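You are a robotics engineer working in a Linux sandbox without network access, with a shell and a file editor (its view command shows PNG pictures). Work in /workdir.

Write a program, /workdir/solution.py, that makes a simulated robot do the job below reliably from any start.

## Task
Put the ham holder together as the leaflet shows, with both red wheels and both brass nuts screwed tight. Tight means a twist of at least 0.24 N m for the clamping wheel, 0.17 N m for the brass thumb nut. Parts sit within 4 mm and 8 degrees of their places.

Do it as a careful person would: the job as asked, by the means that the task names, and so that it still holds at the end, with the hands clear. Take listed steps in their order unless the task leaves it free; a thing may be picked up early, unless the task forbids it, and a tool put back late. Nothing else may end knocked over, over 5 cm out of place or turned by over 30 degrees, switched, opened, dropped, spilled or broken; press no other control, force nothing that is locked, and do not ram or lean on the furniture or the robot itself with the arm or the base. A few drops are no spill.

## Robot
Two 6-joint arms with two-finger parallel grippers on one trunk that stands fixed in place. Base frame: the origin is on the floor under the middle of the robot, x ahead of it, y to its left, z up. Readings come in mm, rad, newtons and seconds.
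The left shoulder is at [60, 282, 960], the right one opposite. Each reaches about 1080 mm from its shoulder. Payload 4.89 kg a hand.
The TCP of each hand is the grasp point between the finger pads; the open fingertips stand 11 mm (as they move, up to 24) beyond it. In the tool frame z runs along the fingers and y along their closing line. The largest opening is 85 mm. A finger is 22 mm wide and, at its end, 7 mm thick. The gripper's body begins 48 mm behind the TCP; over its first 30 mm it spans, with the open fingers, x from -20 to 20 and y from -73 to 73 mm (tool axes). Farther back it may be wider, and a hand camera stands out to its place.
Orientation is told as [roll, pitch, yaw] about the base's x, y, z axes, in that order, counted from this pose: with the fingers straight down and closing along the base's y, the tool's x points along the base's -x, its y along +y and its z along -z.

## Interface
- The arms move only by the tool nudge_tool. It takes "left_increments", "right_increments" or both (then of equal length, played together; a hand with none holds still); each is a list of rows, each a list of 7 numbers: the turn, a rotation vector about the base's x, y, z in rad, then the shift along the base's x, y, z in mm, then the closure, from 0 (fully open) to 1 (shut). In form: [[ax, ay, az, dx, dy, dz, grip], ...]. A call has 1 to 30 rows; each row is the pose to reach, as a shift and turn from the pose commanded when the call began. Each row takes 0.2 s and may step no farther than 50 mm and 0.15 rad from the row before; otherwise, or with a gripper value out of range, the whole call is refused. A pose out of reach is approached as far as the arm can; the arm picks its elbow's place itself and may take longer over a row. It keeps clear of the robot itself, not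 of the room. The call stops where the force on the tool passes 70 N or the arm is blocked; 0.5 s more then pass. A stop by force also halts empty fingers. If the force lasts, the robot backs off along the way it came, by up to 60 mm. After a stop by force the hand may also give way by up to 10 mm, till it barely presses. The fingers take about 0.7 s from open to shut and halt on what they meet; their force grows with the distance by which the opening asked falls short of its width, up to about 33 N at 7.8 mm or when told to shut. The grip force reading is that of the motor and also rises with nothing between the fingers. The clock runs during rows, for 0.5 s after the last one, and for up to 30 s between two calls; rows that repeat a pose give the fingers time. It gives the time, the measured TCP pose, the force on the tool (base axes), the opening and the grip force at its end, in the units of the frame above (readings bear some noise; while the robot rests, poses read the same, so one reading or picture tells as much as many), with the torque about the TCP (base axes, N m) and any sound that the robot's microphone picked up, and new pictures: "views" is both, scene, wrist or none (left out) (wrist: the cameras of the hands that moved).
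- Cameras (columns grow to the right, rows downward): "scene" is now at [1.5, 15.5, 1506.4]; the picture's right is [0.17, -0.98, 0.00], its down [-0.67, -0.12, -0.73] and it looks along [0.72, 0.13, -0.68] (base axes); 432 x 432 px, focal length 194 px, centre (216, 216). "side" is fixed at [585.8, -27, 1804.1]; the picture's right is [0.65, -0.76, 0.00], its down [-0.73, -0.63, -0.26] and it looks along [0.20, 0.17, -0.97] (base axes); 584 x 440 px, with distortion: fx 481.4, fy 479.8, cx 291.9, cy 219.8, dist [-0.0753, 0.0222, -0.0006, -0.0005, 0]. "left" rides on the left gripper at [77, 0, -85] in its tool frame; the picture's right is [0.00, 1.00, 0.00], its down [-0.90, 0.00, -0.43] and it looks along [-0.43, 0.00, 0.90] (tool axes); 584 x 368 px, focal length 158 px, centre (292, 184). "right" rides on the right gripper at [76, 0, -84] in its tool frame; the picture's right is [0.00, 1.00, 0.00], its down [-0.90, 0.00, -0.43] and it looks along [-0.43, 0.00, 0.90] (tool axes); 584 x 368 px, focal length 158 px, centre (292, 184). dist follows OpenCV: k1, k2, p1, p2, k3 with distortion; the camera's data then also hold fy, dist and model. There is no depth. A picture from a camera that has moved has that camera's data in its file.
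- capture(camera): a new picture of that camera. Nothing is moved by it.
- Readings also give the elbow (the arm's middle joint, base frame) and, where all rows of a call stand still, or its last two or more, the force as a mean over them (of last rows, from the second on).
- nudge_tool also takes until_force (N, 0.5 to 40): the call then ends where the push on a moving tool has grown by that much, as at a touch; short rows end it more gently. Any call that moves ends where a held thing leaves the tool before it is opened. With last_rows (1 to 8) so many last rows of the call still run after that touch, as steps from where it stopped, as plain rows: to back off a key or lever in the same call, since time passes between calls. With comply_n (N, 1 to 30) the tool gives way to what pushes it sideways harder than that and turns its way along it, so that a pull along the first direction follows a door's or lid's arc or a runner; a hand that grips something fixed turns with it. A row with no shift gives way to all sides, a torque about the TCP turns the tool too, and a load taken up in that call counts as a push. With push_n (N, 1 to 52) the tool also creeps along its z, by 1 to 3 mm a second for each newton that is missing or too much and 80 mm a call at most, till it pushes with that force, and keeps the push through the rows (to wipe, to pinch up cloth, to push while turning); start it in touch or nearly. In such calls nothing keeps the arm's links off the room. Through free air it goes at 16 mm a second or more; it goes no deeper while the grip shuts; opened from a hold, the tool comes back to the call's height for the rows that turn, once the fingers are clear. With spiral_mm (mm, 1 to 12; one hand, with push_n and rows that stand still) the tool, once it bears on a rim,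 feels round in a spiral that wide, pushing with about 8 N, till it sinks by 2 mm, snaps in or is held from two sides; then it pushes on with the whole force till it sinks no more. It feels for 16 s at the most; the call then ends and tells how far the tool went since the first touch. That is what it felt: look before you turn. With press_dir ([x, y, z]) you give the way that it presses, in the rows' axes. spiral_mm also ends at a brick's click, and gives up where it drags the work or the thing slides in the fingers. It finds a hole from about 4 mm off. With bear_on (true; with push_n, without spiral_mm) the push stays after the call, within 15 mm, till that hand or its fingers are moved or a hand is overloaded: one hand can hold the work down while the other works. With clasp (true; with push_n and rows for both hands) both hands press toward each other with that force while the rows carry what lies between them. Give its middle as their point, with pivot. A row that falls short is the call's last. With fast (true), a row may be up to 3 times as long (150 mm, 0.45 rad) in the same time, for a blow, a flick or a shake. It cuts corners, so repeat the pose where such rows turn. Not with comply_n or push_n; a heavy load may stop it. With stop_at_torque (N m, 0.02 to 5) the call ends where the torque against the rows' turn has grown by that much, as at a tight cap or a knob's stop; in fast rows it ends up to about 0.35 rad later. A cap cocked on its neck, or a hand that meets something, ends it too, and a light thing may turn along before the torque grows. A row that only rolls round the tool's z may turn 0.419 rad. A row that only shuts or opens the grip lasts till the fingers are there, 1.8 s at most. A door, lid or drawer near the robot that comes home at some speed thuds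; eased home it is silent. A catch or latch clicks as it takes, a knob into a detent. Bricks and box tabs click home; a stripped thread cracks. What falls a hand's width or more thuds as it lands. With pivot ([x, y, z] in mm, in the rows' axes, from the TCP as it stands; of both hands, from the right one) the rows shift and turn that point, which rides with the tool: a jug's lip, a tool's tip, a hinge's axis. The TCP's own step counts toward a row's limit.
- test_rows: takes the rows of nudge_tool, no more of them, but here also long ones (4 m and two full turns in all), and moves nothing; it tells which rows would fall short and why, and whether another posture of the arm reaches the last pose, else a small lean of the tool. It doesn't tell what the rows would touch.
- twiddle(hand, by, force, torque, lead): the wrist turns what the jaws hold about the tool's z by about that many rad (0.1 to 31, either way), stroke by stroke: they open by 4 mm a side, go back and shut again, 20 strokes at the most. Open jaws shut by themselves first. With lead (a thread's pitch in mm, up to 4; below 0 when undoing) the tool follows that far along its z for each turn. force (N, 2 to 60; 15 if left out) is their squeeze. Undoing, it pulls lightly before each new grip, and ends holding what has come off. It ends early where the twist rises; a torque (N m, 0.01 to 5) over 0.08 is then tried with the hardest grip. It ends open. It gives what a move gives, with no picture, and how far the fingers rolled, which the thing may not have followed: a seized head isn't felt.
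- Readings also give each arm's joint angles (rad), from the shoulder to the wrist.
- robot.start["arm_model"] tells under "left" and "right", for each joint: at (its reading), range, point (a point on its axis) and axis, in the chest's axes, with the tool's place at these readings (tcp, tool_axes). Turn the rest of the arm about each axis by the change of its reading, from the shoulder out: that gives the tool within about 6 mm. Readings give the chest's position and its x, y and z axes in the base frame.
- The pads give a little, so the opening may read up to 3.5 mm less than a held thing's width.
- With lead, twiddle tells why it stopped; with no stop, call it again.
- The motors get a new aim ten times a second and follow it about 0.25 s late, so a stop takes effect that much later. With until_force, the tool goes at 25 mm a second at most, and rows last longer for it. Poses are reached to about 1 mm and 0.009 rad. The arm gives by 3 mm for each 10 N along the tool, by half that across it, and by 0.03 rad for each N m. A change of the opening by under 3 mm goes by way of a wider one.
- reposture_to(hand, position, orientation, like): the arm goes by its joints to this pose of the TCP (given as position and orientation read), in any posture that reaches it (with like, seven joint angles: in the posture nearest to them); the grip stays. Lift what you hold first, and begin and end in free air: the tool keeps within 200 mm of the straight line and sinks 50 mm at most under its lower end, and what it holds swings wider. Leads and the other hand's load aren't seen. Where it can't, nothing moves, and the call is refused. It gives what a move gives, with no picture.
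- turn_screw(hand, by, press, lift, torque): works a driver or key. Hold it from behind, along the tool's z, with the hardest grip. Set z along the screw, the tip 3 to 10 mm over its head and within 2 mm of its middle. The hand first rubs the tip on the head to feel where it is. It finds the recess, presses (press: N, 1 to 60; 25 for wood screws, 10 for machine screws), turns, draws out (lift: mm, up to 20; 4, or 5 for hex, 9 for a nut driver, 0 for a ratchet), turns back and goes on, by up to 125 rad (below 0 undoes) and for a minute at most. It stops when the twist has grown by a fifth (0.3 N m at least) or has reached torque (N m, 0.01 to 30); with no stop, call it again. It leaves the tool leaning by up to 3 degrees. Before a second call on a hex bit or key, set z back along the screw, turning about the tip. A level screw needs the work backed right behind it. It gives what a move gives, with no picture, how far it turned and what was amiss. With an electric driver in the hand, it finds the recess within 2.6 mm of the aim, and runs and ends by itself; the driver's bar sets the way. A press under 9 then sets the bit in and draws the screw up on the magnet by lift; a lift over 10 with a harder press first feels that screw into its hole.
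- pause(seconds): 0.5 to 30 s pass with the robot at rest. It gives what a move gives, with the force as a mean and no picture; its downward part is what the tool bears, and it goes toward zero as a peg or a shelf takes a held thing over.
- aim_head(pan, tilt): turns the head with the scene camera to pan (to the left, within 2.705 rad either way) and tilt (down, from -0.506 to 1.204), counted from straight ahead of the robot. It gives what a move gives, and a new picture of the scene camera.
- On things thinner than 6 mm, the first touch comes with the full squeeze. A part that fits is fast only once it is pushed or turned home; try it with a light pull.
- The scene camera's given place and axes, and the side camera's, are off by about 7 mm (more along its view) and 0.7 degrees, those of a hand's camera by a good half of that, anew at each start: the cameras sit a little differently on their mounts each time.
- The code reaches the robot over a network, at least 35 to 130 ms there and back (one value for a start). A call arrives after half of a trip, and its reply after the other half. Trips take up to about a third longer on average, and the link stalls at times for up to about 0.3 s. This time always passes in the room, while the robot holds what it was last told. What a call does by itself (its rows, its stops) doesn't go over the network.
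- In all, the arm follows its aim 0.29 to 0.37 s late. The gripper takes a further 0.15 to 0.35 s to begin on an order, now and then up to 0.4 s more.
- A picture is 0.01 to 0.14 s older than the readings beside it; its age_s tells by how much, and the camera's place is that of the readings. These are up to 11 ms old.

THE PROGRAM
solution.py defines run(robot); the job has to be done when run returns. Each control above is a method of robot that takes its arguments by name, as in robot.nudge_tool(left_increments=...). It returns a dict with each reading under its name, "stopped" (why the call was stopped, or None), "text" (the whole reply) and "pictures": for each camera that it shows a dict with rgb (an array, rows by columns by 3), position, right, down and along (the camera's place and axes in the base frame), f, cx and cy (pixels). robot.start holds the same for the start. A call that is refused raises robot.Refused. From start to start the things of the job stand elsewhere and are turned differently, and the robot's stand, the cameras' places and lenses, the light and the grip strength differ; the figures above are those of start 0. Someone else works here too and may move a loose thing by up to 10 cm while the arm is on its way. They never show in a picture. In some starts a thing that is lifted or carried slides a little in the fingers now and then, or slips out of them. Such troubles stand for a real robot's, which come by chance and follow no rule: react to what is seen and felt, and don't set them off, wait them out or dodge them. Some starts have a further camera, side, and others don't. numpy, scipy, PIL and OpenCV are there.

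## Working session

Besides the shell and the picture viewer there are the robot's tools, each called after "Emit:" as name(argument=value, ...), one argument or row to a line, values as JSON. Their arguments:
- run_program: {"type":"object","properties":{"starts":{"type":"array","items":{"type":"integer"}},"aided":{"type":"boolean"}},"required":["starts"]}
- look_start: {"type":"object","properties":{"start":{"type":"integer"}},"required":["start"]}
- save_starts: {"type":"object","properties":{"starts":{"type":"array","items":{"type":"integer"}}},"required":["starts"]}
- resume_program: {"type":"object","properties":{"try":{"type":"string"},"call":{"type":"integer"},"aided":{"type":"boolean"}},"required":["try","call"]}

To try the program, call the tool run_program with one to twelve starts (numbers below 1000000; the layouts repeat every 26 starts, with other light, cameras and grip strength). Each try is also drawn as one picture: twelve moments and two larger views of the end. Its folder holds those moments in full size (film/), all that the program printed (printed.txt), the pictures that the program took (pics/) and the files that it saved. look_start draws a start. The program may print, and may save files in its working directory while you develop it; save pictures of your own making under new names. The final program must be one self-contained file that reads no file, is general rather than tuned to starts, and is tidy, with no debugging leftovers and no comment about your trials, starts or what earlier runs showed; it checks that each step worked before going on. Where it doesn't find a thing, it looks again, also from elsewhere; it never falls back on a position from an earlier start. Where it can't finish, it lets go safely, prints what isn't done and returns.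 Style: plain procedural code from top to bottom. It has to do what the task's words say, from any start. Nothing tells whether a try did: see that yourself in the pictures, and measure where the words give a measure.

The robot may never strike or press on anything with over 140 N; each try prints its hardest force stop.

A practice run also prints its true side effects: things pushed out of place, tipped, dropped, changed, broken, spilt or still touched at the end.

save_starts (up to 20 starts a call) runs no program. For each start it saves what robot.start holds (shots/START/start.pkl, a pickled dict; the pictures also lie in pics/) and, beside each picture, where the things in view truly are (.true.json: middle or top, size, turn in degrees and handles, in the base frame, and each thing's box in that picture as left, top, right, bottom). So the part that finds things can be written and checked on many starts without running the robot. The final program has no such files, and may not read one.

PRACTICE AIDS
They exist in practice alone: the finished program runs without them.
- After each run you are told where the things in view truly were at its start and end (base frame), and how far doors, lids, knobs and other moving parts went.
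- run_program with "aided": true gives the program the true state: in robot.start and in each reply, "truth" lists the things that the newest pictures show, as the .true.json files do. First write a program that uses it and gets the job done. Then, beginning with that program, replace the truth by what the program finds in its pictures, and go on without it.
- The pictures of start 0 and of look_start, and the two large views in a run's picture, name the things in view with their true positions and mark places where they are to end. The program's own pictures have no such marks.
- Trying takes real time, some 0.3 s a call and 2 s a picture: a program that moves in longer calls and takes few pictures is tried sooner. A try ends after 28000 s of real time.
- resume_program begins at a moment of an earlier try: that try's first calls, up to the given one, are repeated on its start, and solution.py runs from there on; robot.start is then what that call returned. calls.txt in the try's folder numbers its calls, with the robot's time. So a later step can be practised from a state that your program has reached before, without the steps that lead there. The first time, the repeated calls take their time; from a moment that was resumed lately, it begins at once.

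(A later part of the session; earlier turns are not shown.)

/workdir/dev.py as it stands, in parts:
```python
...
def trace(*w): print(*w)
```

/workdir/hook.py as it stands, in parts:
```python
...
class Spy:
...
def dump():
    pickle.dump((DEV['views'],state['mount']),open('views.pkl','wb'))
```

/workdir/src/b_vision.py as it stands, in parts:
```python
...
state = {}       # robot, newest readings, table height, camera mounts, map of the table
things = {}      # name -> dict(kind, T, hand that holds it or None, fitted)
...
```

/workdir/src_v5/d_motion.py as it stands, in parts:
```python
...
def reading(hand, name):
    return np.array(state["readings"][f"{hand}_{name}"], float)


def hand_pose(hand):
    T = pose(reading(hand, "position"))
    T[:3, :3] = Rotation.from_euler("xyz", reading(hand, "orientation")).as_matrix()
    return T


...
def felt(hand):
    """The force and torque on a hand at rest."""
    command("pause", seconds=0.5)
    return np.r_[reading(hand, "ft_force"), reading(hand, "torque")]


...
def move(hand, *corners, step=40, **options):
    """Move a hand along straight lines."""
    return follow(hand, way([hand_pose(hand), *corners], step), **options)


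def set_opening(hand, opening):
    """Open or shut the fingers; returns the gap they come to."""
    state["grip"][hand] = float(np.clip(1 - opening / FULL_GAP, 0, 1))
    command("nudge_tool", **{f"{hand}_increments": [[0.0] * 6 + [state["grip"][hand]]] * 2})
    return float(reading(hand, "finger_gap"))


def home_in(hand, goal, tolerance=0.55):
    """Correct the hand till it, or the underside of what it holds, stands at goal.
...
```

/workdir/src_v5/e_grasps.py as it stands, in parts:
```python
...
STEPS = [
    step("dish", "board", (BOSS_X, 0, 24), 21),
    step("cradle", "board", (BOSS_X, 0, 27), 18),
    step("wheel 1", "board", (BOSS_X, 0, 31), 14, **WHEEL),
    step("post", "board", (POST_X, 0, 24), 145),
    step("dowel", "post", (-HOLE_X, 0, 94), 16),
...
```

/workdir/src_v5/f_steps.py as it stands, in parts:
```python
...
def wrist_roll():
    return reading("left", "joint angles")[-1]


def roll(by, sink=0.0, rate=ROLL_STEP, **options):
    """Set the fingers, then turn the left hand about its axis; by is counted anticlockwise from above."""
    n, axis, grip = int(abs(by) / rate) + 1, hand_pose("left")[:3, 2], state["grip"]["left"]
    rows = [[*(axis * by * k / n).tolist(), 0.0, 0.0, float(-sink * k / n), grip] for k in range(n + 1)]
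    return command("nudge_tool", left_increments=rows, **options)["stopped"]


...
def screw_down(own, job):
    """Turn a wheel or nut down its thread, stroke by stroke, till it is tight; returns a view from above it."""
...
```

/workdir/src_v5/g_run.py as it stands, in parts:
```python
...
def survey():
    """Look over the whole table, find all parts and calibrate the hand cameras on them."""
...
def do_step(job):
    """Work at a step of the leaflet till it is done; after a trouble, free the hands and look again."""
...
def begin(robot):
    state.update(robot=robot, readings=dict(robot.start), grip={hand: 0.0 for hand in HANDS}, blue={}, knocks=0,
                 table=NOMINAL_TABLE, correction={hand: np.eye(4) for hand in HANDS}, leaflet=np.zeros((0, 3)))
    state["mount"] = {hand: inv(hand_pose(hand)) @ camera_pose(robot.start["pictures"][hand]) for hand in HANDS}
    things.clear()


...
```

```bash
cd /workdir && cat src/f_steps.py
```

```text
# ---------------------------------------------------------------- taking and putting down

IN_FINGERS = (3, 0.3, 3, 0.003, 0.1, 0.005)      # freedom of a held part, in the hand's frame
SINKING = (0.1, 0.3, 4, 1e-5, 1e-5, 0.001)       # the same, if it is too small to swing
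STEADY = (1, 0.3, 1e-3, 1e-5, 1e-5, 0.002)       # the same, if it has neither sunk nor swung


def confirm(own, view):
    """Fit a loose part to a close view, and make sure that it is about where it was."""
    before = own["T"]
    quality = fit([own], [view], freedom_of(own))
    trace("  seen", quality, (own["T"] - before)[:3, 3], colour_share(own, [view]))
    if quality < 0.5 or length((own["T"] - before)[:3, 3]) > 8:
        own["T"] = before
        raise Trouble("it is not where it was")
    if own["kind"] == "post":
        seen = own["T"]
        own["T"] = seen @ flat(0, 0, 0, np.pi)
        other = fit([own], [view], spans=(1.5,))
        trace("  flipped", other)
        if other > quality + 0.03:
            raise Trouble("its holes lie the other way round")
        own["T"] = seen
    review([view])


def reach_round(hand, own, chosen):
    """Bring the open fingers round a part, where a last look shows it to be; returns the hand's goal."""
    own["tried"].append((chosen["take"], own["T"]))
    travel(hand, own["T"] @ chosen["take"] @ chosen["back"], chosen["opening"])
    confirm(own, look(hand))
    goal = own["T"] @ chosen["take"]
    if room(hand, goal, chosen["opening"], obstacles(own)) < 0:
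        raise Trouble("something is in the way of the fingers")
    home_in(hand, goal @ chosen["back"], 1.2)
    if move(hand, goal, step=8, until_force=5):
        raise Trouble("the fingers met something")
    home_in(hand, goal, 0.7)
    return goal


def draw_nearer(hand, own, chosen):
    """Hook a finger behind a part that lies too far off and askew to be gripped, and draw it round."""
    goal, cloud = reach_round(hand, own, chosen), obstacles(own)
    pull = unit(goal[:3, 1] * (1, 1, 0)) * np.sign(goal[:3, 1] @ (SHOULDER[hand] - goal[:3, 3]))
    far = next((d for d in (70, 50) if room(hand, pose(d * pull) @ goal, FULL_GAP, cloud) > 5), 30)
    move(hand, pose(far * pull) @ goal, step=4, until_force=8)
    eased = pose(-6 * pull) @ hand_pose(hand)
    move(hand, eased, eased @ chosen["back"], step=8, until_force=8)
    own["astray"] = True


def take(hand, own, chosen):
    """Grasp a part, and find how it sits in the fingers."""
    goal = reach_round(hand, own, chosen)
    gap = set_opening(hand, 0)
    here = hand_pose(hand)
    trace("  gap", gap, reading(hand, "grip_force"), reading(hand, "ft_force"))
    if not -3.5 < gap - chosen["width"] < 3:
        raise Trouble("the fingers did not get it")
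    slide = (inv(here) @ goal)[0, 3] * (not chosen["twist"])
    before, view = slid(own["T"], here @ flat(slide, 0, 0) @ inv(chosen["hold"])), look(hand)
    quality, own["T"] = best_of(fit_from(before @ flat(x, 0, 0), own, [view], freedom_of(own), spans=(3, 2, 1.5))
                                for x in (range(-12, 13, 3) if chosen["twist"] else (0,)))
    trace("  in fingers", quality, (own["T"] - before)[:3, 3], np.degrees(yaw_of(own["T"] @ inv(before))))
    if quality < 0.45:
        raise Trouble("it does not sit in the fingers as it should")
    own.update(hand=hand, in_hand=inv(here) @ own["T"], gap=gap, grasp=chosen, quality=quality, taken_at=own["T"])


def slip_of(own, T):
    """How a held part at T has shifted and turned from where its grasp would have it, in the hand's frame."""
    return inv(hand_pose(own["hand"])) @ T @ own["grasp"]["hold"]


def check_hold(own, view):
    """Find how a part sits in the fingers now; returns whether it could be made out."""
    before, here, model = own["T"], hand_pose(own["hand"]), SHAPES[own["kind"]]
    small = is_small(own)
    freedom = SINKING if small else IN_FINGERS
    steady_quality, steady = fit_from(before, own, [view], STEADY, flat(*here[:3, 3], yaw_of(here)), spans=(2.5, 1.5))
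    quality, T = fit_from(before, own, [view], freedom, here, spans=(4, 2.5, 1.5, 1.5))
    if max(quality, steady_quality) < 0.8 * own["quality"]:
        slips = product((0,), range(0, -16, -3), (0,)) if small else product((-5, 0, 5), (0, -7, -14), (-0.2, 0, 0.2))
        quality, T = best_of([(quality + 0.05, T)] + [
            fit_from(here @ pose((x, 0, z), (0, swing, 0)) @ own["in_hand"], own, [view], freedom, here,
                     spans=(6, 4, 2.5, 1.5)) for x, z, swing in slips])
    apart = length(moved(T, model["corners"]) - moved(steady, model["corners"])).max()
    trace("  hold", steady_quality, (inv(here) @ steady @ inv(before) @ here)[:2, 3], "free", quality, apart, (inv(here) @ T @ inv(before) @ here)[:3, 3], np.degrees(turn_of(inv(here) @ T @ inv(before) @ here))[1], reading(own["hand"], "finger_gap"), slip_of(own, T)[2, 3])
    clearly_better = quality > max(steady_quality + 0.1, min(0.85 * own["quality"], steady_quality + 0.22))
    own["T"] = T if clearly_better and apart > 2.2 and slip_of(own, T)[2, 3] < 2.5 else steady
    own["in_hand"] = inv(here) @ own["T"]
    return max(quality, steady_quality) > 0.35


def holding_at(own, T):
    """The pose of the hand that has the part it holds at T."""
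    return T @ inv(own["in_hand"])


def let_go(own):
    """Open the fingers and draw them back; returns a view from there."""
    hand, own["hand"] = own["hand"], None
    set_opening(hand, own["grasp"]["opening"])
    move(hand, drawn_in(hand, hand_pose(hand) @ own["grasp"]["back"]), step=15)
    return look(hand)


def put_down(own, T):
    """Set a held part on the table; returns a view of it."""
    hand = own["hand"]
    travel(hand, holding_at(own, raised(T, 20)))
    view = look(hand)
    check_hold(own, view)
    review([view])
    if distance_to(T, SHAPES[own["kind"]], obstacles()) < 3:
        raise Trouble("its spot on the table is taken")
    if not move(hand, holding_at(own, raised(T, 12)), holding_at(own, raised(T, 5)), step=4, until_force=4):
        move(hand, holding_at(own, raised(T, -4)), step=1.5, until_force=3)
    trace("  down", (own["T"] - T)[:3, 3])
    own["T"] = slid(T, own["T"])
    return let_go(own)


# ---------------------------------------------------------------- seating a part on its pins

def refit_assembly(view, about):
    """Bring the assembly into line with a view, above all near the pose about."""
    T0 = things["board"]["T"]  # dev
    for play, spans in ((0.5, (3, 2, 1.5)), (5, (9, 6, 4, 2.5, 1.5))):
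        quality = fit(assembly(), [view], (play, play, 1e-3, 1e-5, 1e-5, 0.006 * play), pose(about[:3, 3]), spans, 60)
        trace("  assembly", quality, (things["board"]["T"] @ inv(T0) @ about - about)[:3, 3], np.degrees(yaw_of(things["board"]["T"] @ inv(T0))))
        if quality > 0.52:
            return
    if quality < 0.42:
        things["board"]["astray"] = True
        raise Trouble("the board is not where it was")


def height_of(own, job):
    """How high the higher of a part's holes stands over its place."""
    return moved(own["T"], HOLES.get(own["kind"], [(0, 0, 0)]))[:, 2].max() - place_of(job)[2, 3]


def on_pins(own, job):
    return length((own["T"] - place_of(job))[:2, 3]) < 12 and -4 < height_of(own, job) < job["entry"] + 1


def aside(line, k, radius):
    """The k-th in a row of poses that are strewn evenly round the pose line."""
    return line @ flat(radius * np.cos(2.4 * k), radius * np.sin(2.4 * k), 0, (0.005 + 0.001 * k) * np.sin(1.5 * k))


def lower(own, job, height, force, give=(0, 0, 0)):
    """Lower a part gently to a height over its place, or till it meets something; returns whether it did.

    give is a shift and a turn on the level to be made on the way.
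    """
    here = hand_pose("left")
    start = flat(*(here[:3, 3] + (give[0], give[1], 0)), give[2]) @ pose(-here[:3, 3]) @ here
    stopped = move("left", start, raised(start, height - height_of(own, job)), step=1.2, until_force=force)
    trace("  lower", bool(stopped), height_of(own, job), (inv(goal_of(own)) @ own["T"])[:2, 3], np.degrees(turn_of(inv(goal_of(own)) @ own["T"])), reading("left", "ft_force"))
    return bool(stopped)


def sight_pins(own, job):
    """From above its pins, find how a part sits in the fingers and where the pins are."""
    travel("left", holding_at(own, raised(goal_of(own), job["entry"] + 18)))
    own["weighs"], view = felt("left"), look("left")
    if not check_hold(own, view):
        raise Trouble("it cannot be made out in the fingers")
    refit_assembly(view, raised(place_of(job), job["entry"]))
    H, slip = holding_at(own, goal_of(own)), slip_of(own, own["T"])
    if tilt_of(slip) > 0.2 or slip[2, 3] < -8 or room("left", H, own["gap"], obstacles()) < -1.5 \
            or min(spare_reach("left", raised(H, h)) for h in (0, job["entry"] + 3)) < -3:
        raise Trouble("it has shifted too far in the fingers")


def enter(own, job):
    """Bring a held part over its pins and set it down here and there till they go into its holes."""
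    for k in range(18):
        if k % 6 == 0:
            sight_pins(own, job)
            if move("left", holding_at(own, raised(goal_of(own), job["entry"] + 2.5)), step=2, until_force=3):
                trace("  early", height_of(own, job))
                own["in_hand"] = raised(own["in_hand"], min(0, job["entry"] - height_of(own, job)))
                move("left", raised(hand_pose("left"), 4), step=3)
        line = aside(goal_of(own), k, 0.6 * np.sqrt(k % 6) + 0.03 * k)
        home_in("left", holding_at(own, raised(line, job["entry"] + 2.5)))
        met = lower(own, job, job["entry"] - 4.5, 3)
        if own["kind"] in HOLES:
            check_hold(own, look("left"))
        if height_of(own, job) < job["entry"] - (3.2 if met else 2):
            return
        move("left", raised(hand_pose("left"), job["entry"] + 4 - own["T"][2, 3] + place_of(job)[2, 3]), step=3)
    raise Trouble("it does not go over its pin")


def work_loose(own, job, line, stalls):
    """Free a caught edge: by turns, circle the part under a light press, or ease it up and level it a little aside."""
    line = raised(line, height_of(own, job))
    if stalls % 2 and tilt_of(own["T"]) < 0.025:
        circle = [pose(step) @ line for step in ring(0.9, -1.2, n=10)]
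        move("left", *(holding_at(own, T) for T in (*circle, line)), step=3)
    else:
        move("left", raised(hand_pose("left"), 2.5), holding_at(own, raised(aside(line, stalls, 0.7), 3)), step=2)


def slide_down(own, job):
    """Lower a part along its pins till it bears, giving way to their push."""
    line, stalls, deepest = slid(goal_of(own), own["T"]), 0, height_of(own, job)
    while stalls < 16:
        height, push = height_of(own, job), felt("left") - own["weighs"]
        give = np.clip(push[[0, 1, 5]] * (0.12, 0.12, 0.02), (-1, -1, -0.01), (1, 1, 0.01))
        force = 3.5 + 0.03 * (job["entry"] - height) + 0.15 * stalls
        met = lower(own, job, max(height - 30, job["rests"] - 4), force, give)
        if (met or height < 34) if own["kind"] in HOLES else stalls % 3 == 2:
            check_hold(own, look("left"))
        height = height_of(own, job)
        if height - job["rests"] < min(1.2 + 0.5 * stalls, 3.5):
            return
        if height < deepest - 3:
            stalls, deepest = 0, height
        line = flat(*(line + own["T"])[:2, 3] / 2, line[2, 3], yaw_of(goal_of(own)))
        if met or tilt_of(own["T"]) > 0.025:
            stalls += 1
            work_loose(own, job, line, stalls)
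    raise Trouble("it sticks on its pin")


# ---------------------------------------------------------------- screwing

ROLL_LIMIT, ROLL_STEP = 2.85, 0.41


def wrist_roll():
    return reading("left", "joint angles")[-1]


def roll(by, sink=0.0, rate=ROLL_STEP, **options):
    """Set the fingers, then turn the left hand about its axis; by is counted anticlockwise from above."""
    n, axis, grip = int(abs(by) / rate) + 1, hand_pose("left")[:3, 2], state["grip"]["left"]
    rows = [[*(axis * by * k / n).tolist(), 0.0, 0.0, float(-sink * k / n), grip] for k in range(n + 1)]
    return command("nudge_tool", left_increments=rows, **options)["stopped"]


def twist_home(job):
    """Turn on in small steps from where a stroke met resistance; returns the twist once it is ample, else None.

    The pads slip over the knurl's ridges and pass on their full torque only as they meet a flat, so a
    weak grip is asked for less with each ridge. The thread is so stiff that the least turn back undoes it.
    """
    slipped = 0
    while wrist_roll() > -ROLL_LIMIT - 0.15:
        roll(-0.03)
        wanted = job["torque"] * (1.1 + 0.6 * 0.965 ** slipped)
        twists = [reading("left", "torque")[2]]
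        while len(twists) < 3 and np.mean(twists) > 0.9 * wanted:
            twists.append(felt("left")[5])
        trace("  twist", np.array(twists), wanted, wrist_roll(), reading("left", "finger_gap"))
        if np.mean(twists) > wanted:
            return np.mean(twists)
        slipped += twists[0] > 0.5 * job["torque"]
    return None


def screw_down(own, job):
    """Turn a wheel or nut down its thread, stroke by stroke, till it is tight; returns a view from above it."""
    chosen, lead = own["grasp"], job["pitch"] / (2 * np.pi)
    own.update(hand=None, to_turn=own["to_turn"] or job["rests"] / lead)
    for _ in range(14):
        state["grip"]["left"] = 1 - chosen["opening"] / FULL_GAP
        roll(ROLL_LIMIT - wrist_roll())
        here = hand_pose("left")
        error = moved(place_of(job), [0, 0, max(0, own["to_turn"] * lead) + chosen["hold"][2, 3]]) - here[:3, 3]
        lean = turn_of(flat(0, 0, 0, yaw_of(here)) @ inv(here))
        command("nudge_tool", left_increments=[[*lean.tolist(), *error.tolist(), state["grip"]["left"]]])
        state["grip"]["left"], before = 1.0, wrist_roll()
        last = own["to_turn"] < 2.5
        by = 2.8 if last else min(ROLL_LIMIT + before, own["to_turn"] - 1)
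        stopped = roll(-by, min(by, max(0, own["to_turn"])) * lead, 0.1 if last else ROLL_STEP, stop_at_torque=0.14)
        trace("  stroke", own["to_turn"] - before + wrist_roll(), bool(stopped), error, reading("left", "ft_force"), reading("left", "torque"), reading("left", "finger_gap"))
        if abs(reading("left", "finger_gap") - chosen["width"]) > 3.5:
            raise Trouble("it has gone from its thread")
        own["to_turn"] -= before - wrist_roll()
        own["twist"] = twist_home(job) if stopped else None
        if own["twist"]:
            break
    else:
        raise Trouble("it does not come tight")
    set_opening("left", chosen["opening"])
    move("left", drawn_in("left", hand_pose("left") @ chosen["back"]), step=15)
    roll(-wrist_roll())
    return look("left")


# ---------------------------------------------------------------- sliding the board

def carry_along(before):
    """Move what is fitted to the board as the board has moved from the pose before."""
    board = things["board"]
    for own in assembly():
        if own is not board:
            own["T"] = board["T"] @ inv(before) @ own["T"]


def slide_board():
    """Draw the board by the stud on its boss to where the left hand reaches all of it."""
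    board, hold = things["board"], grasp(BOSS_X, 0, 33.5, ACROSS, 8, slack=8, back=35)
    holding = False
    for _ in range(10):
        leg = plan_slide()
        if leg is None:
            break
        if not holding:
            travel("left", board["T"] @ hold["hold"] @ hold["back"], hold["opening"])
            refit_assembly(look("left"), board["T"] @ flat(BOSS_X, 0, STUD_TOP))
            if move("left", board["T"] @ hold["hold"], step=8, until_force=5):
                raise Trouble("the fingers met something")
            home_in("left", board["T"] @ hold["hold"], 1.2)
            holding = 4 < set_opening("left", 0) < 11
            if not holding:
                raise Trouble("the fingers did not get the board's stud")
        leg = leg * min(1, 90 / length(leg))
        before, slide = board["T"], slide_of(board)
        for _ in range(8):
            slide = trailed(slide, leg / 8)
        T = flat(*slide[:2], before[2, 3], slide[2]) @ flat(-BOSS_X, 0, 0)
        stopped = move("left", T @ hold["hold"], step=12)
        board["T"] = pose((hand_pose("left") - T @ hold["hold"])[:3, 3] * (1, 1, 0)) @ T
        carry_along(before)
        before, view = board["T"], look("left")
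        quality = fit([board], [view], (2, 2, 1e-3, 1e-5, 1e-5, 0.1), before @ flat(BOSS_X, 0, 0), (10, 8, 6, 4, 2.5, 1.5))
        carry_along(before)
        trace("  slid", leg, stopped, quality, slide_of(board)[:2] - slide[:2], np.degrees(slide_of(board)[2] - slide[2]), reading("left", "ft_force"), reading("left", "finger_gap"), spare_over_board(slide_of(board)))
        if stopped or quality < 0.5:
            board["astray"] = True
            raise Trouble("the board did not follow")
        review([view])
    if holding:
        set_opening("left", hold["opening"])
        move("left", hand_pose("left") @ hold["back"], step=15)
        refit_assembly(look("left"), board["T"] @ flat(BOSS_X, 0, STUD_TOP))
```

```bash
cd /workdir && cat src/g_run.py; cat build.py; cat x11.py; cat ed.py; cat hook.py
```

```text
# ---------------------------------------------------------------- looking round

SEARCH_ORDER = ("board", "dish", "holder", "arm", "post", "saddle", "cradle", "bar", "wheel 1", "wheel 2",
                "nut 1", "nut 2")
# Hand, x, y, yaw, roll and pitch. The slanted views tell the table's height from the cameras'.
LOOKOUTS = (("right", 760, -260, -0.8, -0.3, 0), ("right", 940, -130, 0, 0, -0.4), ("right", 780, -20, 0.9, 0.3, 0),
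            ("left", 780, 120, -0.9, -0.3, 0), ("left", 930, 220, 0, 0, -0.4), ("left", 700, 300, 0.3, 0, 0.2),
            ("left", 930, 500, 0, 0, -0.4), ("left", 780, 620, 0.9, 0.3, 0))


def view_from(hand, H):
    """A view from the pose H, or from above it if there is no room."""
    park("right" if hand == "left" else "left")
    H = drawn_in(hand, H)
    while room(hand, H, FULL_GAP, obstacles()) < 25 and H[2, 3] < state["table"] + 330:
        H = drawn_in(hand, raised(H, 15) @ flat(-6, 0, 0))
    travel(hand, H, FULL_GAP)
    felt(hand)
    return look(hand)


def views_all_over():
    return [view_from(hand, pose((x, y, NOMINAL_TABLE + 220), (roll, pitch, 0)) @ flat(0, 0, 0, yaw))
            for hand, x, y, yaw, roll, pitch in LOOKOUTS]


def views_over(point, height):
    """Two views from a height over a point of the table, by the nearer hand."""
    return [view_from("left" if point[1] > 0 else "right",
                      pose((point[0], point[1] + side * height / 4, state["table"] + height), (0, -0.2, 0))
                      @ flat(0, 0, 0, 1.0 * side)) for side in (1, -1)]


def survey():
    """Look over the whole table, find all parts and calibrate the hand cameras on them."""
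    views = views_all_over()
    map_the_table(views)
    for name in SEARCH_ORDER:
        own = thing(name.split()[0], np.eye(4))
        own["T"] = candidates(own, views, flat(0, 0, state["table"]), 1)[0][1]
        things[name] = own
    calibrate(views, (8, 6, 4, 2.5, 1.5))
    for name in SEARCH_ORDER:
        quality, things[name]["T"] = locate(things[name], views, [flat(0, 0, state["table"])])
        things[name]["astray"] = quality < FOUND
        trace(name, quality, things[name]["T"][:2, 3])
    map_the_table(views)
    map_the_leaflet(views)
    things["dowel"] = thing("dowel", raised(things["holder"]["T"], DOWEL_IN_HOLDER))
    for yaw in (2.2, 0, -2.2):
        H = flat(*things["holder"]["T"][:2, 3], state["table"] + 105, yaw) @ pose((40, 0, 0), (0, -0.2, 0))
        if room("left", H, FULL_GAP, obstacles()) > 25:
            views.append(view_from("left", H))
    calibrate(views, (4, 2.5, 1.5, 1.5))
    things["dowel"]["T"] = raised(things["holder"]["T"], DOWEL_IN_HOLDER)
    things["board"]["fitted"] = True
    trace("calibrated", state["table"], state["correction"]["left"][:3, 3], np.degrees(turn_of(state["correction"]["left"])))


def find_again(own, needed=True):
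    """Look for a thing round where it was, then all over the table. One that may have toppled gets a close look.

    One that isn't needed yet and can't be found is left till its turn comes.
    """
    for views in (lambda: views_over(own["T"][:3, 3], 190), views_all_over):
        own["astray"] = True
        review(views())
        if own["tried"] and own["glimpse"] is not None:
            own["astray"] = True
            review(views_over(middle_of(dict(own, T=own["glimpse"])), 60 + 0.6 * SHAPES[own["kind"]]["radius"]))
        if not own["astray"]:
            return
    own["astray"] = needed
    if needed:
        raise Trouble(f"the {own['kind']} is nowhere to be seen")


# ---------------------------------------------------------------- the job

def bring_within_reach(own, job):
    """Move a part on the table till the left hand can take it for fitting; returns that grasp and its turn."""
    for _ in range(6):
        plan = plan_fitting(own, own["T"], job)
        if plan:
            park("right")
            return plan
        hand, chosen, T = plan_shift(own, job)
        trace(" shift", hand, own["T"][:2, 3], T[:2, 3], np.degrees([tilt_of(chosen["take"]), chosen["twist"]]))
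        park("right" if hand == "left" else "left")
        if abs(chosen["twist"]) > 0.35:
            draw_nearer(hand, own, chosen)
            find_again(own)
        else:
            take(hand, own, chosen)
            view = put_down(own, T)
            if pitch_of(own["kind"], own["taken_at"]):
                find_again(own)
            else:
                confirm(own, view)
    raise Trouble("it cannot be brought within reach")


def inspect_pins(job, yaw):
    """With the hand still empty, find from close by where the pins for a part stand."""
    tops = raised(place_of(job), job["entry"])
    view = view_from("left", flat(*moved(tops, [0, 0, 45]), yaw))
    refit_assembly(view, tops)
    if job["on"] != "board":
        T0 = things[job["on"]]["T"]  # dev
        fit([things[job["on"]]], [view], PLAY, spans=(3, 2.5, 1.5, 1.5))
        trace("  play", (things[job["on"]]["T"] - T0)[:2, 3], np.degrees(yaw_of(things[job["on"]]["T"] @ inv(T0))), np.degrees(yaw_of(things[job["on"]]["T"] @ inv(things["board"]["T"]))))


def fit_part(job):
    """Fetch a part, or take it again if it is on its pins, put it in its place and see that it is there."""
    own = things[job["name"]]
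    if "job" in own and on_pins(own, job):
        park("right")
        take("left", own, own["fitting_grasp"])
    else:
        chosen, turn = bring_within_reach(own, job)
        if job["name"] in ("post", "dowel", "saddle") or "job" in own:
            inspect_pins(job, yaw_of(place_of(job) @ flat(0, 0, 0, turn) @ chosen["hold"]))
        take("left", own, chosen)
        own.update(job=job, turn=turn, fitting_grasp=chosen, to_turn=None)
        enter(own, job)
    slide_down(own, job)
    view = screw_down(own, job) if job["pitch"] else let_go(own)
    own["T"] = goal_of(own)
    refit_assembly(view, own["T"])
    goal = goal_of(own)
    quality, T = match(own, [view], goal, PLAY)
    trace("  placed", quality, (T - goal)[:3, 3], np.degrees(yaw_of(T @ inv(goal))), colour_share(own, [view]))
    wood_on_wood = job["name"] == "dowel"
    if quality < (0.25 if wood_on_wood else 0.45) or length((T - goal)[:3, 3]) > 3.5 or abs(yaw_of(T @ inv(goal))) > 0.12:
        raise Trouble("it is not in its place")
    own["fitted"] = True


def free_the_hands(job):
    """Set down what a hand still holds, open the fingers and lift them clear."""
    for hand in HANDS:
        own = load_of(hand)
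        if own and on_pins(own, job):
            move(hand, drawn_in(hand, raised(hand_pose(hand), job["entry"] + 8 - height_of(own, job))),
                 step=2, until_force=12)
        if own and (on_pins(own, job) or length((own["T"] - own["taken_at"])[:3, 3]) < 3):
            let_go(own)
        elif own:
            put_down(own, plan_put_down(own))
        elif reading(hand, "position")[2] < state["table"] + 260:
            if state["grip"][hand] == 1:
                set_opening(hand, reading(hand, "finger_gap") + 12)
            move(hand, drawn_in(hand, hand_pose(hand) @ flat(0, 0, 40)), step=8, until_force=10)


def do_step(job):
    """Work at a step of the leaflet till it is done; after a trouble, free the hands and look again."""
    own, troubled = things[job["name"]], False
    for _ in range(8):
        if state["knocks"] > 2:
            raise Trouble("the arms keep running into something")
        trace(job["name"])
        try:
            if troubled:
                free_the_hands(job)
                own["astray"] = True
            for other in things.values():
                if other["astray"]:
                    find_again(other, needed=other is own or other["fitted"])
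            if job["name"] == "wheel 1":
                slide_board()
            return fit_part(job)
        except Trouble as trouble:
            print(f"{job['name']}: {trouble}")
            trace(f"TROUBLE {job['name']}: {trouble}")
            troubled = True
    raise Trouble(f"the {job['name']} could not be fitted")


def begin(robot):
    state.update(robot=robot, readings=dict(robot.start), grip={hand: 0.0 for hand in HANDS}, blue={}, knocks=0,
                 table=NOMINAL_TABLE, correction={hand: np.eye(4) for hand in HANDS}, leaflet=np.zeros((0, 3)))
    state["mount"] = {hand: inv(hand_pose(hand)) @ camera_pose(robot.start["pictures"][hand]) for hand in HANDS}
    things.clear()


def withdraw(job):
    """Let go of whatever is held and take both hands clear of the work."""
    for _ in range(3):
        try:
            free_the_hands(job)
            for hand in HANDS:
                park(hand)
            return
        except Trouble as trouble:
            print(f"clearing the hands: {trouble}")


def run(robot):
    begin(robot)
    job = STEPS[0]
    try:
        survey()
        checkpoint('0')  # dev
        for job in STEPS:
            do_step(job)
            checkpoint(str(1 + [j["name"] for j in STEPS].index(job["name"])))  # dev
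    except Trouble as trouble:
        print(f"Giving up: {trouble}.")
    withdraw(job)
    left_over = [job["name"] for job in STEPS if job["name"] not in things or not things[job["name"]]["fitted"]]
    print(f"Not done: {', '.join(left_over)}." if left_over else "The ham holder is put together.")
import sys,glob,base64,zlib
src=''.join(open(f).read() for f in sorted(glob.glob('/workdir/src/[a-y]_*.py')))
if len(sys.argv)>1:
    src+=open('/workdir/hook.py').read()
    src+='BLOB=%r\n'%(base64.b64encode(zlib.compress(open(sys.argv[2],'rb').read())) if len(sys.argv)>2 else None)
    src+=open('/workdir/xc.py').read()+open(sys.argv[1]).read()
open('/workdir/solution.py','w').write(src);compile(src,'s','exec');print(len(src.split('\n')),'lines')
plain_run=run
def run(robot):
    try:
        plain_run(Spy(robot));print("TWIST",[round(float(t['twist']),2) for t in things.values() if t.get('twist')])
    except Exception as e:
        import traceback;traceback.print_exc(file=TRACE);print('FAILED',repr(e))
    finally: dump();TRACE.flush()
def sub(p,a,b,new):
    s=open(p).read();i=s.index(a);j=s.index(b,i) if b else len(s)
    open(p,'w').write(s[:i]+new+s[j:])
def rep(p,a,b):
    s=open(p).read();assert s.count(a)==1,(a,s.count(a));open(p,'w').write(s.replace(a,b))
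A,B,C,D,E,F,G=['/workdir/src/'+n+'.py' for n in 'a_models b_vision c_search d_motion e_grasps f_steps g_run'.split()]


# ================================================================ DEV ONLY
import sys, pickle, base64, zlib, time as _time
np.set_printoptions(suppress=True, precision=2, linewidth=170)
KIND={'ham holder board':'board','fat dish':'dish','ham cradle':'cradle','wooden post':'post','dowel':'dowel','cross arm':'arm','hoof saddle':'saddle','clamp bar':'bar','clamping wheel':'wheel','brass thumb nut':'nut','dowel holder':'holder'}
DEV=dict(n=0,views=[],truth=None,t0=_time.time())
def true_things(tr):
    out={}
    for t in tr:
        if t['name'] not in KIND: continue
        k=KIND[t['name']];n=k
        if k in('wheel','nut'): n=k+('2' if k+'1' in out else '1')
        T=flat(*t['centre'][:2],t['foot_top_z'][0],np.radians(t['yaw']))
        if k=='arm':T=T@flat(10.5,0,0)
        out[n]=thing(k,T)
    return out
def trace(*words):
    print(f"[{DEV['n']} t={state['readings']['time_s']:.0f} r={_time.time()-DEV['t0']:.0f}]",*[round(float(w),2) if isinstance(w,(float,np.floating)) else w for w in words],file=TRACE,flush=True)
report=trace
LOG=open('calls.log','w');TRACE=open('trace.txt','w')
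class Spy:
    def __init__(s,r): s.r=r; s.start=r.start; s.Refused=r.Refused
    def __getattr__(s,name):
        def f(**kw):
            DEV['n']+=1
            rep=getattr(s.r,name)(**kw)
            if rep.get('truth'): DEV['truth']=rep['truth']
            if name!='capture':
                h='right' if 'right_increments' in kw else 'left';rows=kw.get(h+'_increments',[[0]*7])
                LOG.write(f"{DEV['n']} {rep['time_s']:.1f} {name[:5]} {h[0]} n={len(rows)} {np.array(rows[-1])} {({k:v for k,v in kw.items() if 'increments' not in k})} -> {np.array(rep[h+'_position'])} {np.degrees(rep[h+'_orientation'])} F{np.array(rep[h+'_ft_force'])} T{np.array(rep[h+'_torque'])} gap {rep[h+'_finger_gap']} {rep[h+'_grip_force']} {(rep.get('stopped') or '')[:70]}\n");LOG.flush()
            if name=='capture':
                c=kw['camera'];p=dict(rep['pictures'][c]);rgb=p.pop('rgb')
                DEV['views'].append(dict(n=DEV['n'],cam=c,pic=p,png=cv2.imencode('.png',rgb)[1].tobytes(),gap=state['readings'].get(c+'_finger_gap'),things=pickle.dumps(things),cal=pickle.dumps((state.get('correction'),state.get('table'))),truth=rep.get('truth')))
            elif (rep.get("stopped") and "as much as was asked" not in rep["stopped"] and "torque grew" not in rep["stopped"]) or name in('twiddle',) or "push_n" in kw:
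                print('     >>',name,{k:v for k,v in kw.items() if 'increments' not in k},'|',(rep.get('stopped') or '').replace('the commanded pose now lies on the row\'s line, as far along as the tool got','')[:200],file=TRACE)
            if rep.get('sound'): print('     >> SOUND',DEV['n'],rep['sound'],file=TRACE)
            return rep
        return f
def checkpoint(tag):
    sys.stdout.flush()
    st={k:v for k,v in state.items() if k not in('robot','readings','views')}
    pickle.dump((st,things,DEV['n']),open(f'cp_{tag}.pkl','wb'));trace('CHECKPOINT',tag,DEV['n'])
def restore(robot,blob):
    st,th,n=pickle.loads(zlib.decompress(base64.b64decode(blob)));state.update(st);things.update(th);DEV['n']=n
    state['robot']=Spy(robot);state['readings']=dict(robot.start)
    if 'left_position' not in robot.start: state['readings'].update(robot.pause(seconds=0.5));DEV['n']+=1
def dump():
    pickle.dump((DEV['views'],state['mount']),open('views.pkl','wb'))
```

```bash
cd /workdir && cat > x15.py <<'EOF'
real_home=twist_home;REL={}
def twist_home(job):
    r=real_home(job)
    if r: REL['H']=hand_pose('left');REL['roll']=wrist_roll()
    return r
def run(robot):
    try:
        begin(Spy(robot));survey()
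        for job in STEPS[:3]: do_step(job)
        own=things['wheel 1'];g=own['grasp']
        for thr in (0.24,0.3,0.2,0.24,0.35,0.3):
            roll(REL['roll']-wrist_roll());move('left',REL['H'],step=8,until_force=5);home_in('left',REL['H'],.7);set_opening('left',0)
            t0=felt('left')[5];r0=wrist_roll()
            s=roll(0.12,rate=0.005,stop_at_torque=thr)
            trace('UNDO',thr,'tightened',own['twist'],'before',t0,'stopped',bool(s),wrist_roll()-r0,reading('left','torque')[2],state['readings']['text'][:300].replace('\n',' '))
            roll(0.5);own['to_turn']=0.7;own['hand']=None
            screw_down(own,job)
    except Exception as e:
        import traceback;traceback.print_exc(file=TRACE);print('FAILED',repr(e))
    finally: dump();TRACE.flush()
EOF
python3 build.py x15.py; grep -n -E "TROUBLE|INDUCED|FOUND" runs/039_start12/trace.txt | cut -c1-200; grep -n "" runs/039_start12/trace.txt | tail -50 | cut -c1-260
```

```text
1977 lines
19:[42 t=78 r=145] INDUCED dish [905. 311. 811.] 0.0
20:[42 t=78 r=145] TROUBLE dish: induced drop
25:[55 t=103 r=196] FOUND dish False 15 [904. 349. 785.] (array([904., 348., 785.]), [757.0, 814.0])
59:[116 t=209 r=474] INDUCED wheel [756. 407. 812.] 0.15
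60:[116 t=209 r=474] TROUBLE wheel 1: induced drop
66:[129 t=236 r=514] FOUND wheel False 0 [758. 401. 749.] (array([758., 401., 750.]), [740.0, 760.0])
189:[310 t=570 r=1290] INDUCED arm [ 695. -190.  934.] 0.3
190:[310 t=570 r=1290] TROUBLE arm: induced drop
194:[324 t=599 r=1335] FOUND arm False 0 [ 660. -215.  771.] (array([ 671., -216.,  772.]), [740.0, 804.0])
257:[440 t=814 r=1651] INDUCED saddle [721. -64. 964.] 0.15
258:[440 t=814 r=1651] TROUBLE saddle: induced drop
262:[454 t=842 r=1674] FOUND saddle False 90 [ 732. -100.  753.] (array([ 732., -100.,  754.]), [740.0, 768.0])
269:[469 t=868 r=1702] FOUND saddle True 38 [ 718. -114.  758.] (array([ 709., -119.,  753.]), [740.0, 766.0])
270:[469 t=868 r=1702] TROUBLE saddle: the left hand did not get through
272:[471 t=871 r=1706] FOUND saddle True 38 [ 718. -114.  758.] (array([ 709., -119.,  753.]), [740.0, 766.0])
273:[471 t=871 r=1706] TROUBLE saddle: the left hand did not get through
275:[473 t=875 r=1709] FOUND saddle True 38 [ 718. -114.  758.] (array([ 709., -119.,  753.]), [740.0, 766.0])
276:[473 t=875 r=1709] TROUBLE saddle: the left hand did not get through
278:[475 t=877 r=1712] FOUND saddle True 38 [ 718. -114.  758.] (array([ 709., -119.,  753.]), [740.0, 766.0])
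279:[475 t=877 r=1712] TROUBLE saddle: the left hand did not get through
281:[477 t=879 r=1713] FOUND saddle True 38 [ 718. -114.  758.] (array([ 709., -119.,  753.]), [740.0, 766.0])
282:[477 t=879 r=1713] TROUBLE saddle: the left hand did not get through
284:[479 t=881 r=1716] FOUND saddle True 38 [ 718. -114.  758.] (array([ 709., -119.,  753.]), [740.0, 766.0])
285:[479 t=881 r=1716] TROUBLE saddle: the left hand did not get through
287:[481 t=883 r=1718] FOUND saddle True 38 [ 718. -114.  758.] (array([ 709., -119.,  753.]), [740.0, 766.0])
288:[481 t=883 r=1718] TROUBLE saddle: the left hand did not get through
251:[429 t=796 r=1634] saddle
252:[432 t=799 r=1637]   assembly 0.89 [ 0.04 -0.16 -0.  ] -0.17
253:[432 t=799 r=1637]   play [ 0.07 -0.08] -0.32 0.09
254:[434 t=804 r=1641]   seen 0.99 [ 0.2  -0.28  0.  ] 0.86
255:[437 t=809 r=1645]   gap 28.0 33.0 [-0.3  0.8  0.5]
256:[438 t=809 r=1646]   in fingers 0.98 [-0.13  0.45  0.  ] -0.08
257:[440 t=814 r=1651] INDUCED saddle [721. -64. 964.] 0.15
258:[440 t=814 r=1651] TROUBLE saddle: induced drop
259:[440 t=814 r=1651] saddle
260:[448 t=830 r=1664]   search saddle [0.   0.97] [721.14 -64.34 739.33] [ 720.59 -105.55  753.33] [90.   26.13]
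261:[454 t=842 r=1674]   search saddle [0.   0.97] [ 720.59 -105.55  753.33] [ 720.3  -105.29  753.33] [90.   26.03]
262:[454 t=842 r=1674] FOUND saddle False 90 [ 732. -100.  753.] (array([ 732., -100.,  754.]), [740.0, 768.0])
263:[454 t=842 r=1674]  shift left [ 720.3  -105.29] [ 710.74 -117.55] [90.  0.]
264:[457 t=852 r=1682]   seen 0.98 [-0.03 -0.86  0.  ] 0.86
265:[460 t=857 r=1686]   gap 14.6 32.8 [0.1 0.  0.5]
266:[461 t=857 r=1687]   in fingers 0.96 [ 0.12 -0.37  0.  ] -0.57
267:[463 t=860 r=1692]   hold 0.62 [-0.79 -0.21] free 0.97 2.4 [-0.63 -0.13 -2.09] 0.06 14.6 -1.94
268:[465 t=864 r=1696]   down [ 0.48  0.24 -0.06]
269:[469 t=868 r=1702] FOUND saddle True 38 [ 718. -114.  758.] (array([ 709., -119.,  753.]), [740.0, 766.0])
270:[469 t=868 r=1702] TROUBLE saddle: the left hand did not get through
271:[469 t=868 r=1702] saddle
272:[471 t=871 r=1706] FOUND saddle True 38 [ 718. -114.  758.] (array([ 709., -119.,  753.]), [740.0, 766.0])
273:[471 t=871 r=1706] TROUBLE saddle: the left hand did not get through
274:[471 t=871 r=1706] saddle
275:[473 t=875 r=1709] FOUND saddle True 38 [ 718. -114.  758.] (array([ 709., -119.,  753.]), [740.0, 766.0])
276:[473 t=875 r=1709] TROUBLE saddle: the left hand did not get through
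277:[473 t=875 r=1709] saddle
278:[475 t=877 r=1712] FOUND saddle True 38 [ 718. -114.  758.] (array([ 709., -119.,  753.]), [740.0, 766.0])
279:[475 t=877 r=1712] TROUBLE saddle: the left hand did not get through
280:[475 t=877 r=1712] saddle
281:[477 t=879 r=1713] FOUND saddle True 38 [ 718. -114.  758.] (array([ 709., -119.,  753.]), [740.0, 766.0])
282:[477 t=879 r=1713] TROUBLE saddle: the left hand did not get through
283:[477 t=879 r=1713] saddle
284:[479 t=881 r=1716] FOUND saddle True 38 [ 718. -114.  758.] (array([ 709., -119.,  753.]), [740.0, 766.0])
285:[479 t=881 r=1716] TROUBLE saddle: the left hand did not get through
286:[479 t=881 r=1716] saddle
287:[481 t=883 r=1718] FOUND saddle True 38 [ 718. -114.  758.] (array([ 709., -119.,  753.]), [740.0, 766.0])
288:[481 t=883 r=1718] TROUBLE saddle: the left hand did not get through
289:Traceback (most recent call last):
290:  File "solution.py", line 1995, in run
291:    plain_run(Spy(robot));undo_test()
292:                          ~~~~~~~~~^^
293:  File "solution.py", line 1986, in undo_test
294:    travel('left',H@g['back'],g['opening']);move('left',H,step=8,until_force=5);home_in('left',H,.7);set_opening('left',0)
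295:    ~~~~~~^^^^^^^^^^^^^^^^^^^^^^^^^^^^^^^^^
296:  File "solution.py", line 1976, in travel
297:    return real_travel(hand,goal,opening)
298:  File "solution.py", line 1007, in travel
299:    raise Trouble(f"the {hand} hand did not get through")
300:<run_path>.Trouble: the left hand did not get through
```

Emit:
run_program(
  starts=[13,15,23],
  aided=true,
)

```text
start 13: the program ran to its end; ended at 489 s after 290 calls; force stops 0; side effects: none; picture: runs/041_start13/film.png
truly, at the start (base frame, mm): ham holder board middle [890.0, 246.0, 824.0], turned -95.0 degrees; fat dish middle [940.0, 584.0, 748.0], turned -104.0 degrees; ham cradle middle [704.0, 515.0, 763.0], turned -89.0 degrees; wooden post middle [997.0, -145.0, 795.0], turned -69.0 degrees; dowel middle [688.0, 313.0, 760.0], turned -57.0 degrees; cross arm middle [805.0, -157.0, 772.0], turned -60.0 degrees; hoof saddle middle [758.0, -10.0, 753.0], turned -88.0 degrees; clamp bar middle [744.0, 98.0, 750.0], turned -12.0 degrees; clamping wheel middle [755.0, 448.0, 750.0], turned -95.0 degrees; brass thumb nut middle [664.0, 152.0, 748.0], turned -96.0 degrees; clamping wheel middle [729.0, 389.0, 750.0], turned -92.0 degrees; brass thumb nut middle [751.0, 254.0, 748.0], turned -70.0 degrees; dowel holder middle [688.0, 313.0, 750.0], turned -57.0 degrees
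truly, at the end (base frame, mm): ham holder board middle [865.0, 445.0, 824.0], turned -89.0 degrees; fat dish middle [862.0, 559.0, 772.0], turned -103.0 degrees; ham cradle middle [863.0, 560.0, 790.0], turned -89.0 degrees; wooden post middle [997.0, -145.0, 795.0], turned -69.0 degrees; dowel middle [688.0, 313.0, 760.0], turned -57.0 degrees; cross arm middle [805.0, -157.0, 772.0], turned -60.0 degrees; hoof saddle middle [758.0, -10.0, 753.0], turned -88.0 degrees; clamp bar middle [744.0, 98.0, 750.0], turned -12.0 degrees; clamping wheel middle [755.0, 448.0, 750.0], turned -95.0 degrees; brass thumb nut middle [664.0, 152.0, 748.0], turned -96.0 degrees; clamping wheel middle [862.0, 560.0, 781.0], turned -170.0 degrees; brass thumb nut middle [751.0, 254.0, 748.0], turned -70.0 degrees; dowel holder middle [688.0, 313.0, 750.0], turned -57.0 degrees; leaflet middle [1140.0, 217.0, 873.0], turned -100.0 degrees
dish: it has slipped out of the fingers

start 15: the program ran to its end; ended at 408 s after 247 calls; force stops 0; side effects: none; picture: runs/041_start15/film.png
truly, at the start (base frame, mm): ham holder board middle [891.0, 195.0, 824.0], turned -92.0 degrees; fat dish middle [943.0, 550.0, 748.0], turned -120.0 degrees; ham cradle middle [729.0, 502.0, 763.0], turned -84.0 degrees; wooden post middle [926.0, -71.0, 795.0], turned -96.0 degrees; dowel middle [690.0, 275.0, 760.0], turned -70.0 degrees; cross arm middle [766.0, -164.0, 772.0], turned -125.0 degrees; hoof saddle middle [708.0, -23.0, 753.0], turned -100.0 degrees; clamp bar middle [671.0, 117.0, 750.0], turned 11.0 degrees; clamping wheel middle [654.0, 405.0, 750.0], turned -69.0 degrees; brass thumb nut middle [753.0, 146.0, 748.0], turned -97.0 degrees; clamping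 wheel middle [739.0, 395.0, 750.0], turned -112.0 degrees; brass thumb nut middle [760.0, 257.0, 748.0], turned -53.0 degrees; dowel holder middle [690.0, 275.0, 750.0], turned -70.0 degrees
truly, at the end (base frame, mm): ham holder board middle [858.0, 483.0, 824.0], turned -85.0 degrees; fat dish middle [847.0, 598.0, 772.0], turned -112.0 degrees; ham cradle middle [847.0, 598.0, 790.0], turned -85.0 degrees; wooden post middle [926.0, -71.0, 795.0], turned -96.0 degrees; dowel middle [690.0, 275.0, 760.0], turned -70.0 degrees; cross arm middle [766.0, -164.0, 772.0], turned -125.0 degrees; hoof saddle middle [708.0, -23.0, 753.0], turned -100.0 degrees; clamp bar middle [671.0, 117.0, 750.0], turned 11.0 degrees; clamping wheel middle [848.0, 597.0, 781.0], turned -75.0 degrees; brass thumb nut middle [753.0, 146.0, 748.0], turned -97.0 degrees; clamping wheel middle [739.0, 395.0, 750.0], turned -112.0 degrees; brass thumb nut middle [760.0, 257.0, 748.0], turned -53.0 degrees; dowel holder middle [690.0, 275.0, 750.0], turned -70.0 degrees; leaflet middle [1162.0, 303.0, 873.0], turned -89.0 degrees

start 23: the program ran to its end; ended at 168 s after 87 calls; force stops 0; side effects: ham dish is still touched; ham cradle is still touched; picture: runs/041_start23/film.png
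truly, at the start (base frame, mm): ham holder board middle [892.0, 242.0, 824.0], turned -96.0 degrees; fat dish middle [908.0, 589.0, 748.0], turned -92.0 degrees; ham cradle middle [722.0, 497.0, 763.0], turned -85.0 degrees; wooden post middle [1042.0, -124.0, 795.0], turned -75.0 degrees; dowel middle [754.0, 265.0, 760.0], turned -91.0 degrees; cross arm middle [868.0, -210.0, 772.0], turned -89.0 degrees; hoof saddle middle [785.0, -51.0, 753.0], turned -98.0 degrees; clamp bar middle [710.0, 114.0, 750.0], turned 8.0 degrees; clamping wheel middle [656.0, 313.0, 750.0], turned -62.0 degrees; brass thumb nut middle [762.0, 137.0, 748.0], turned -82.0 degrees; clamping wheel middle [750.0, 394.0, 750.0], turned -75.0 degrees; brass thumb nut middle [694.0, 225.0, 748.0], turned -76.0 degrees; dowel holder middle [754.0, 265.0, 750.0], turned -91.0 degrees
truly, at the end (base frame, mm): ham holder board middle [892.0, 242.0, 824.0], turned -96.0 degrees; fat dish middle [905.0, 358.0, 772.0], turned -97.0 degrees; ham cradle middle [904.0, 351.0, 792.0], turned -95.0 degrees; wooden post middle [1042.0, -124.0, 795.0], turned -75.0 degrees; dowel middle [754.0, 265.0, 760.0], turned -91.0 degrees; cross arm middle [868.0, -210.0, 772.0], turned -89.0 degrees; hoof saddle middle [785.0, -51.0, 753.0], turned -98.0 degrees; clamp bar middle [710.0, 114.0, 750.0], turned 8.0 degrees; clamping wheel middle [656.0, 313.0, 750.0], turned -62.0 degrees; brass thumb nut middle [762.0, 137.0, 748.0], turned -82.0 degrees; clamping wheel middle [750.0, 394.0, 750.0], turned -75.0 degrees; brass thumb nut middle [694.0, 225.0, 748.0], turned -76.0 degrees; dowel holder middle [754.0, 265.0, 750.0], turned -91.0 degrees; leaflet middle [1182.0, 277.0, 873.0], turned -90.0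 degrees
cradle: it has slipped out of the fingers
FAILED KeyError('weighs')
```

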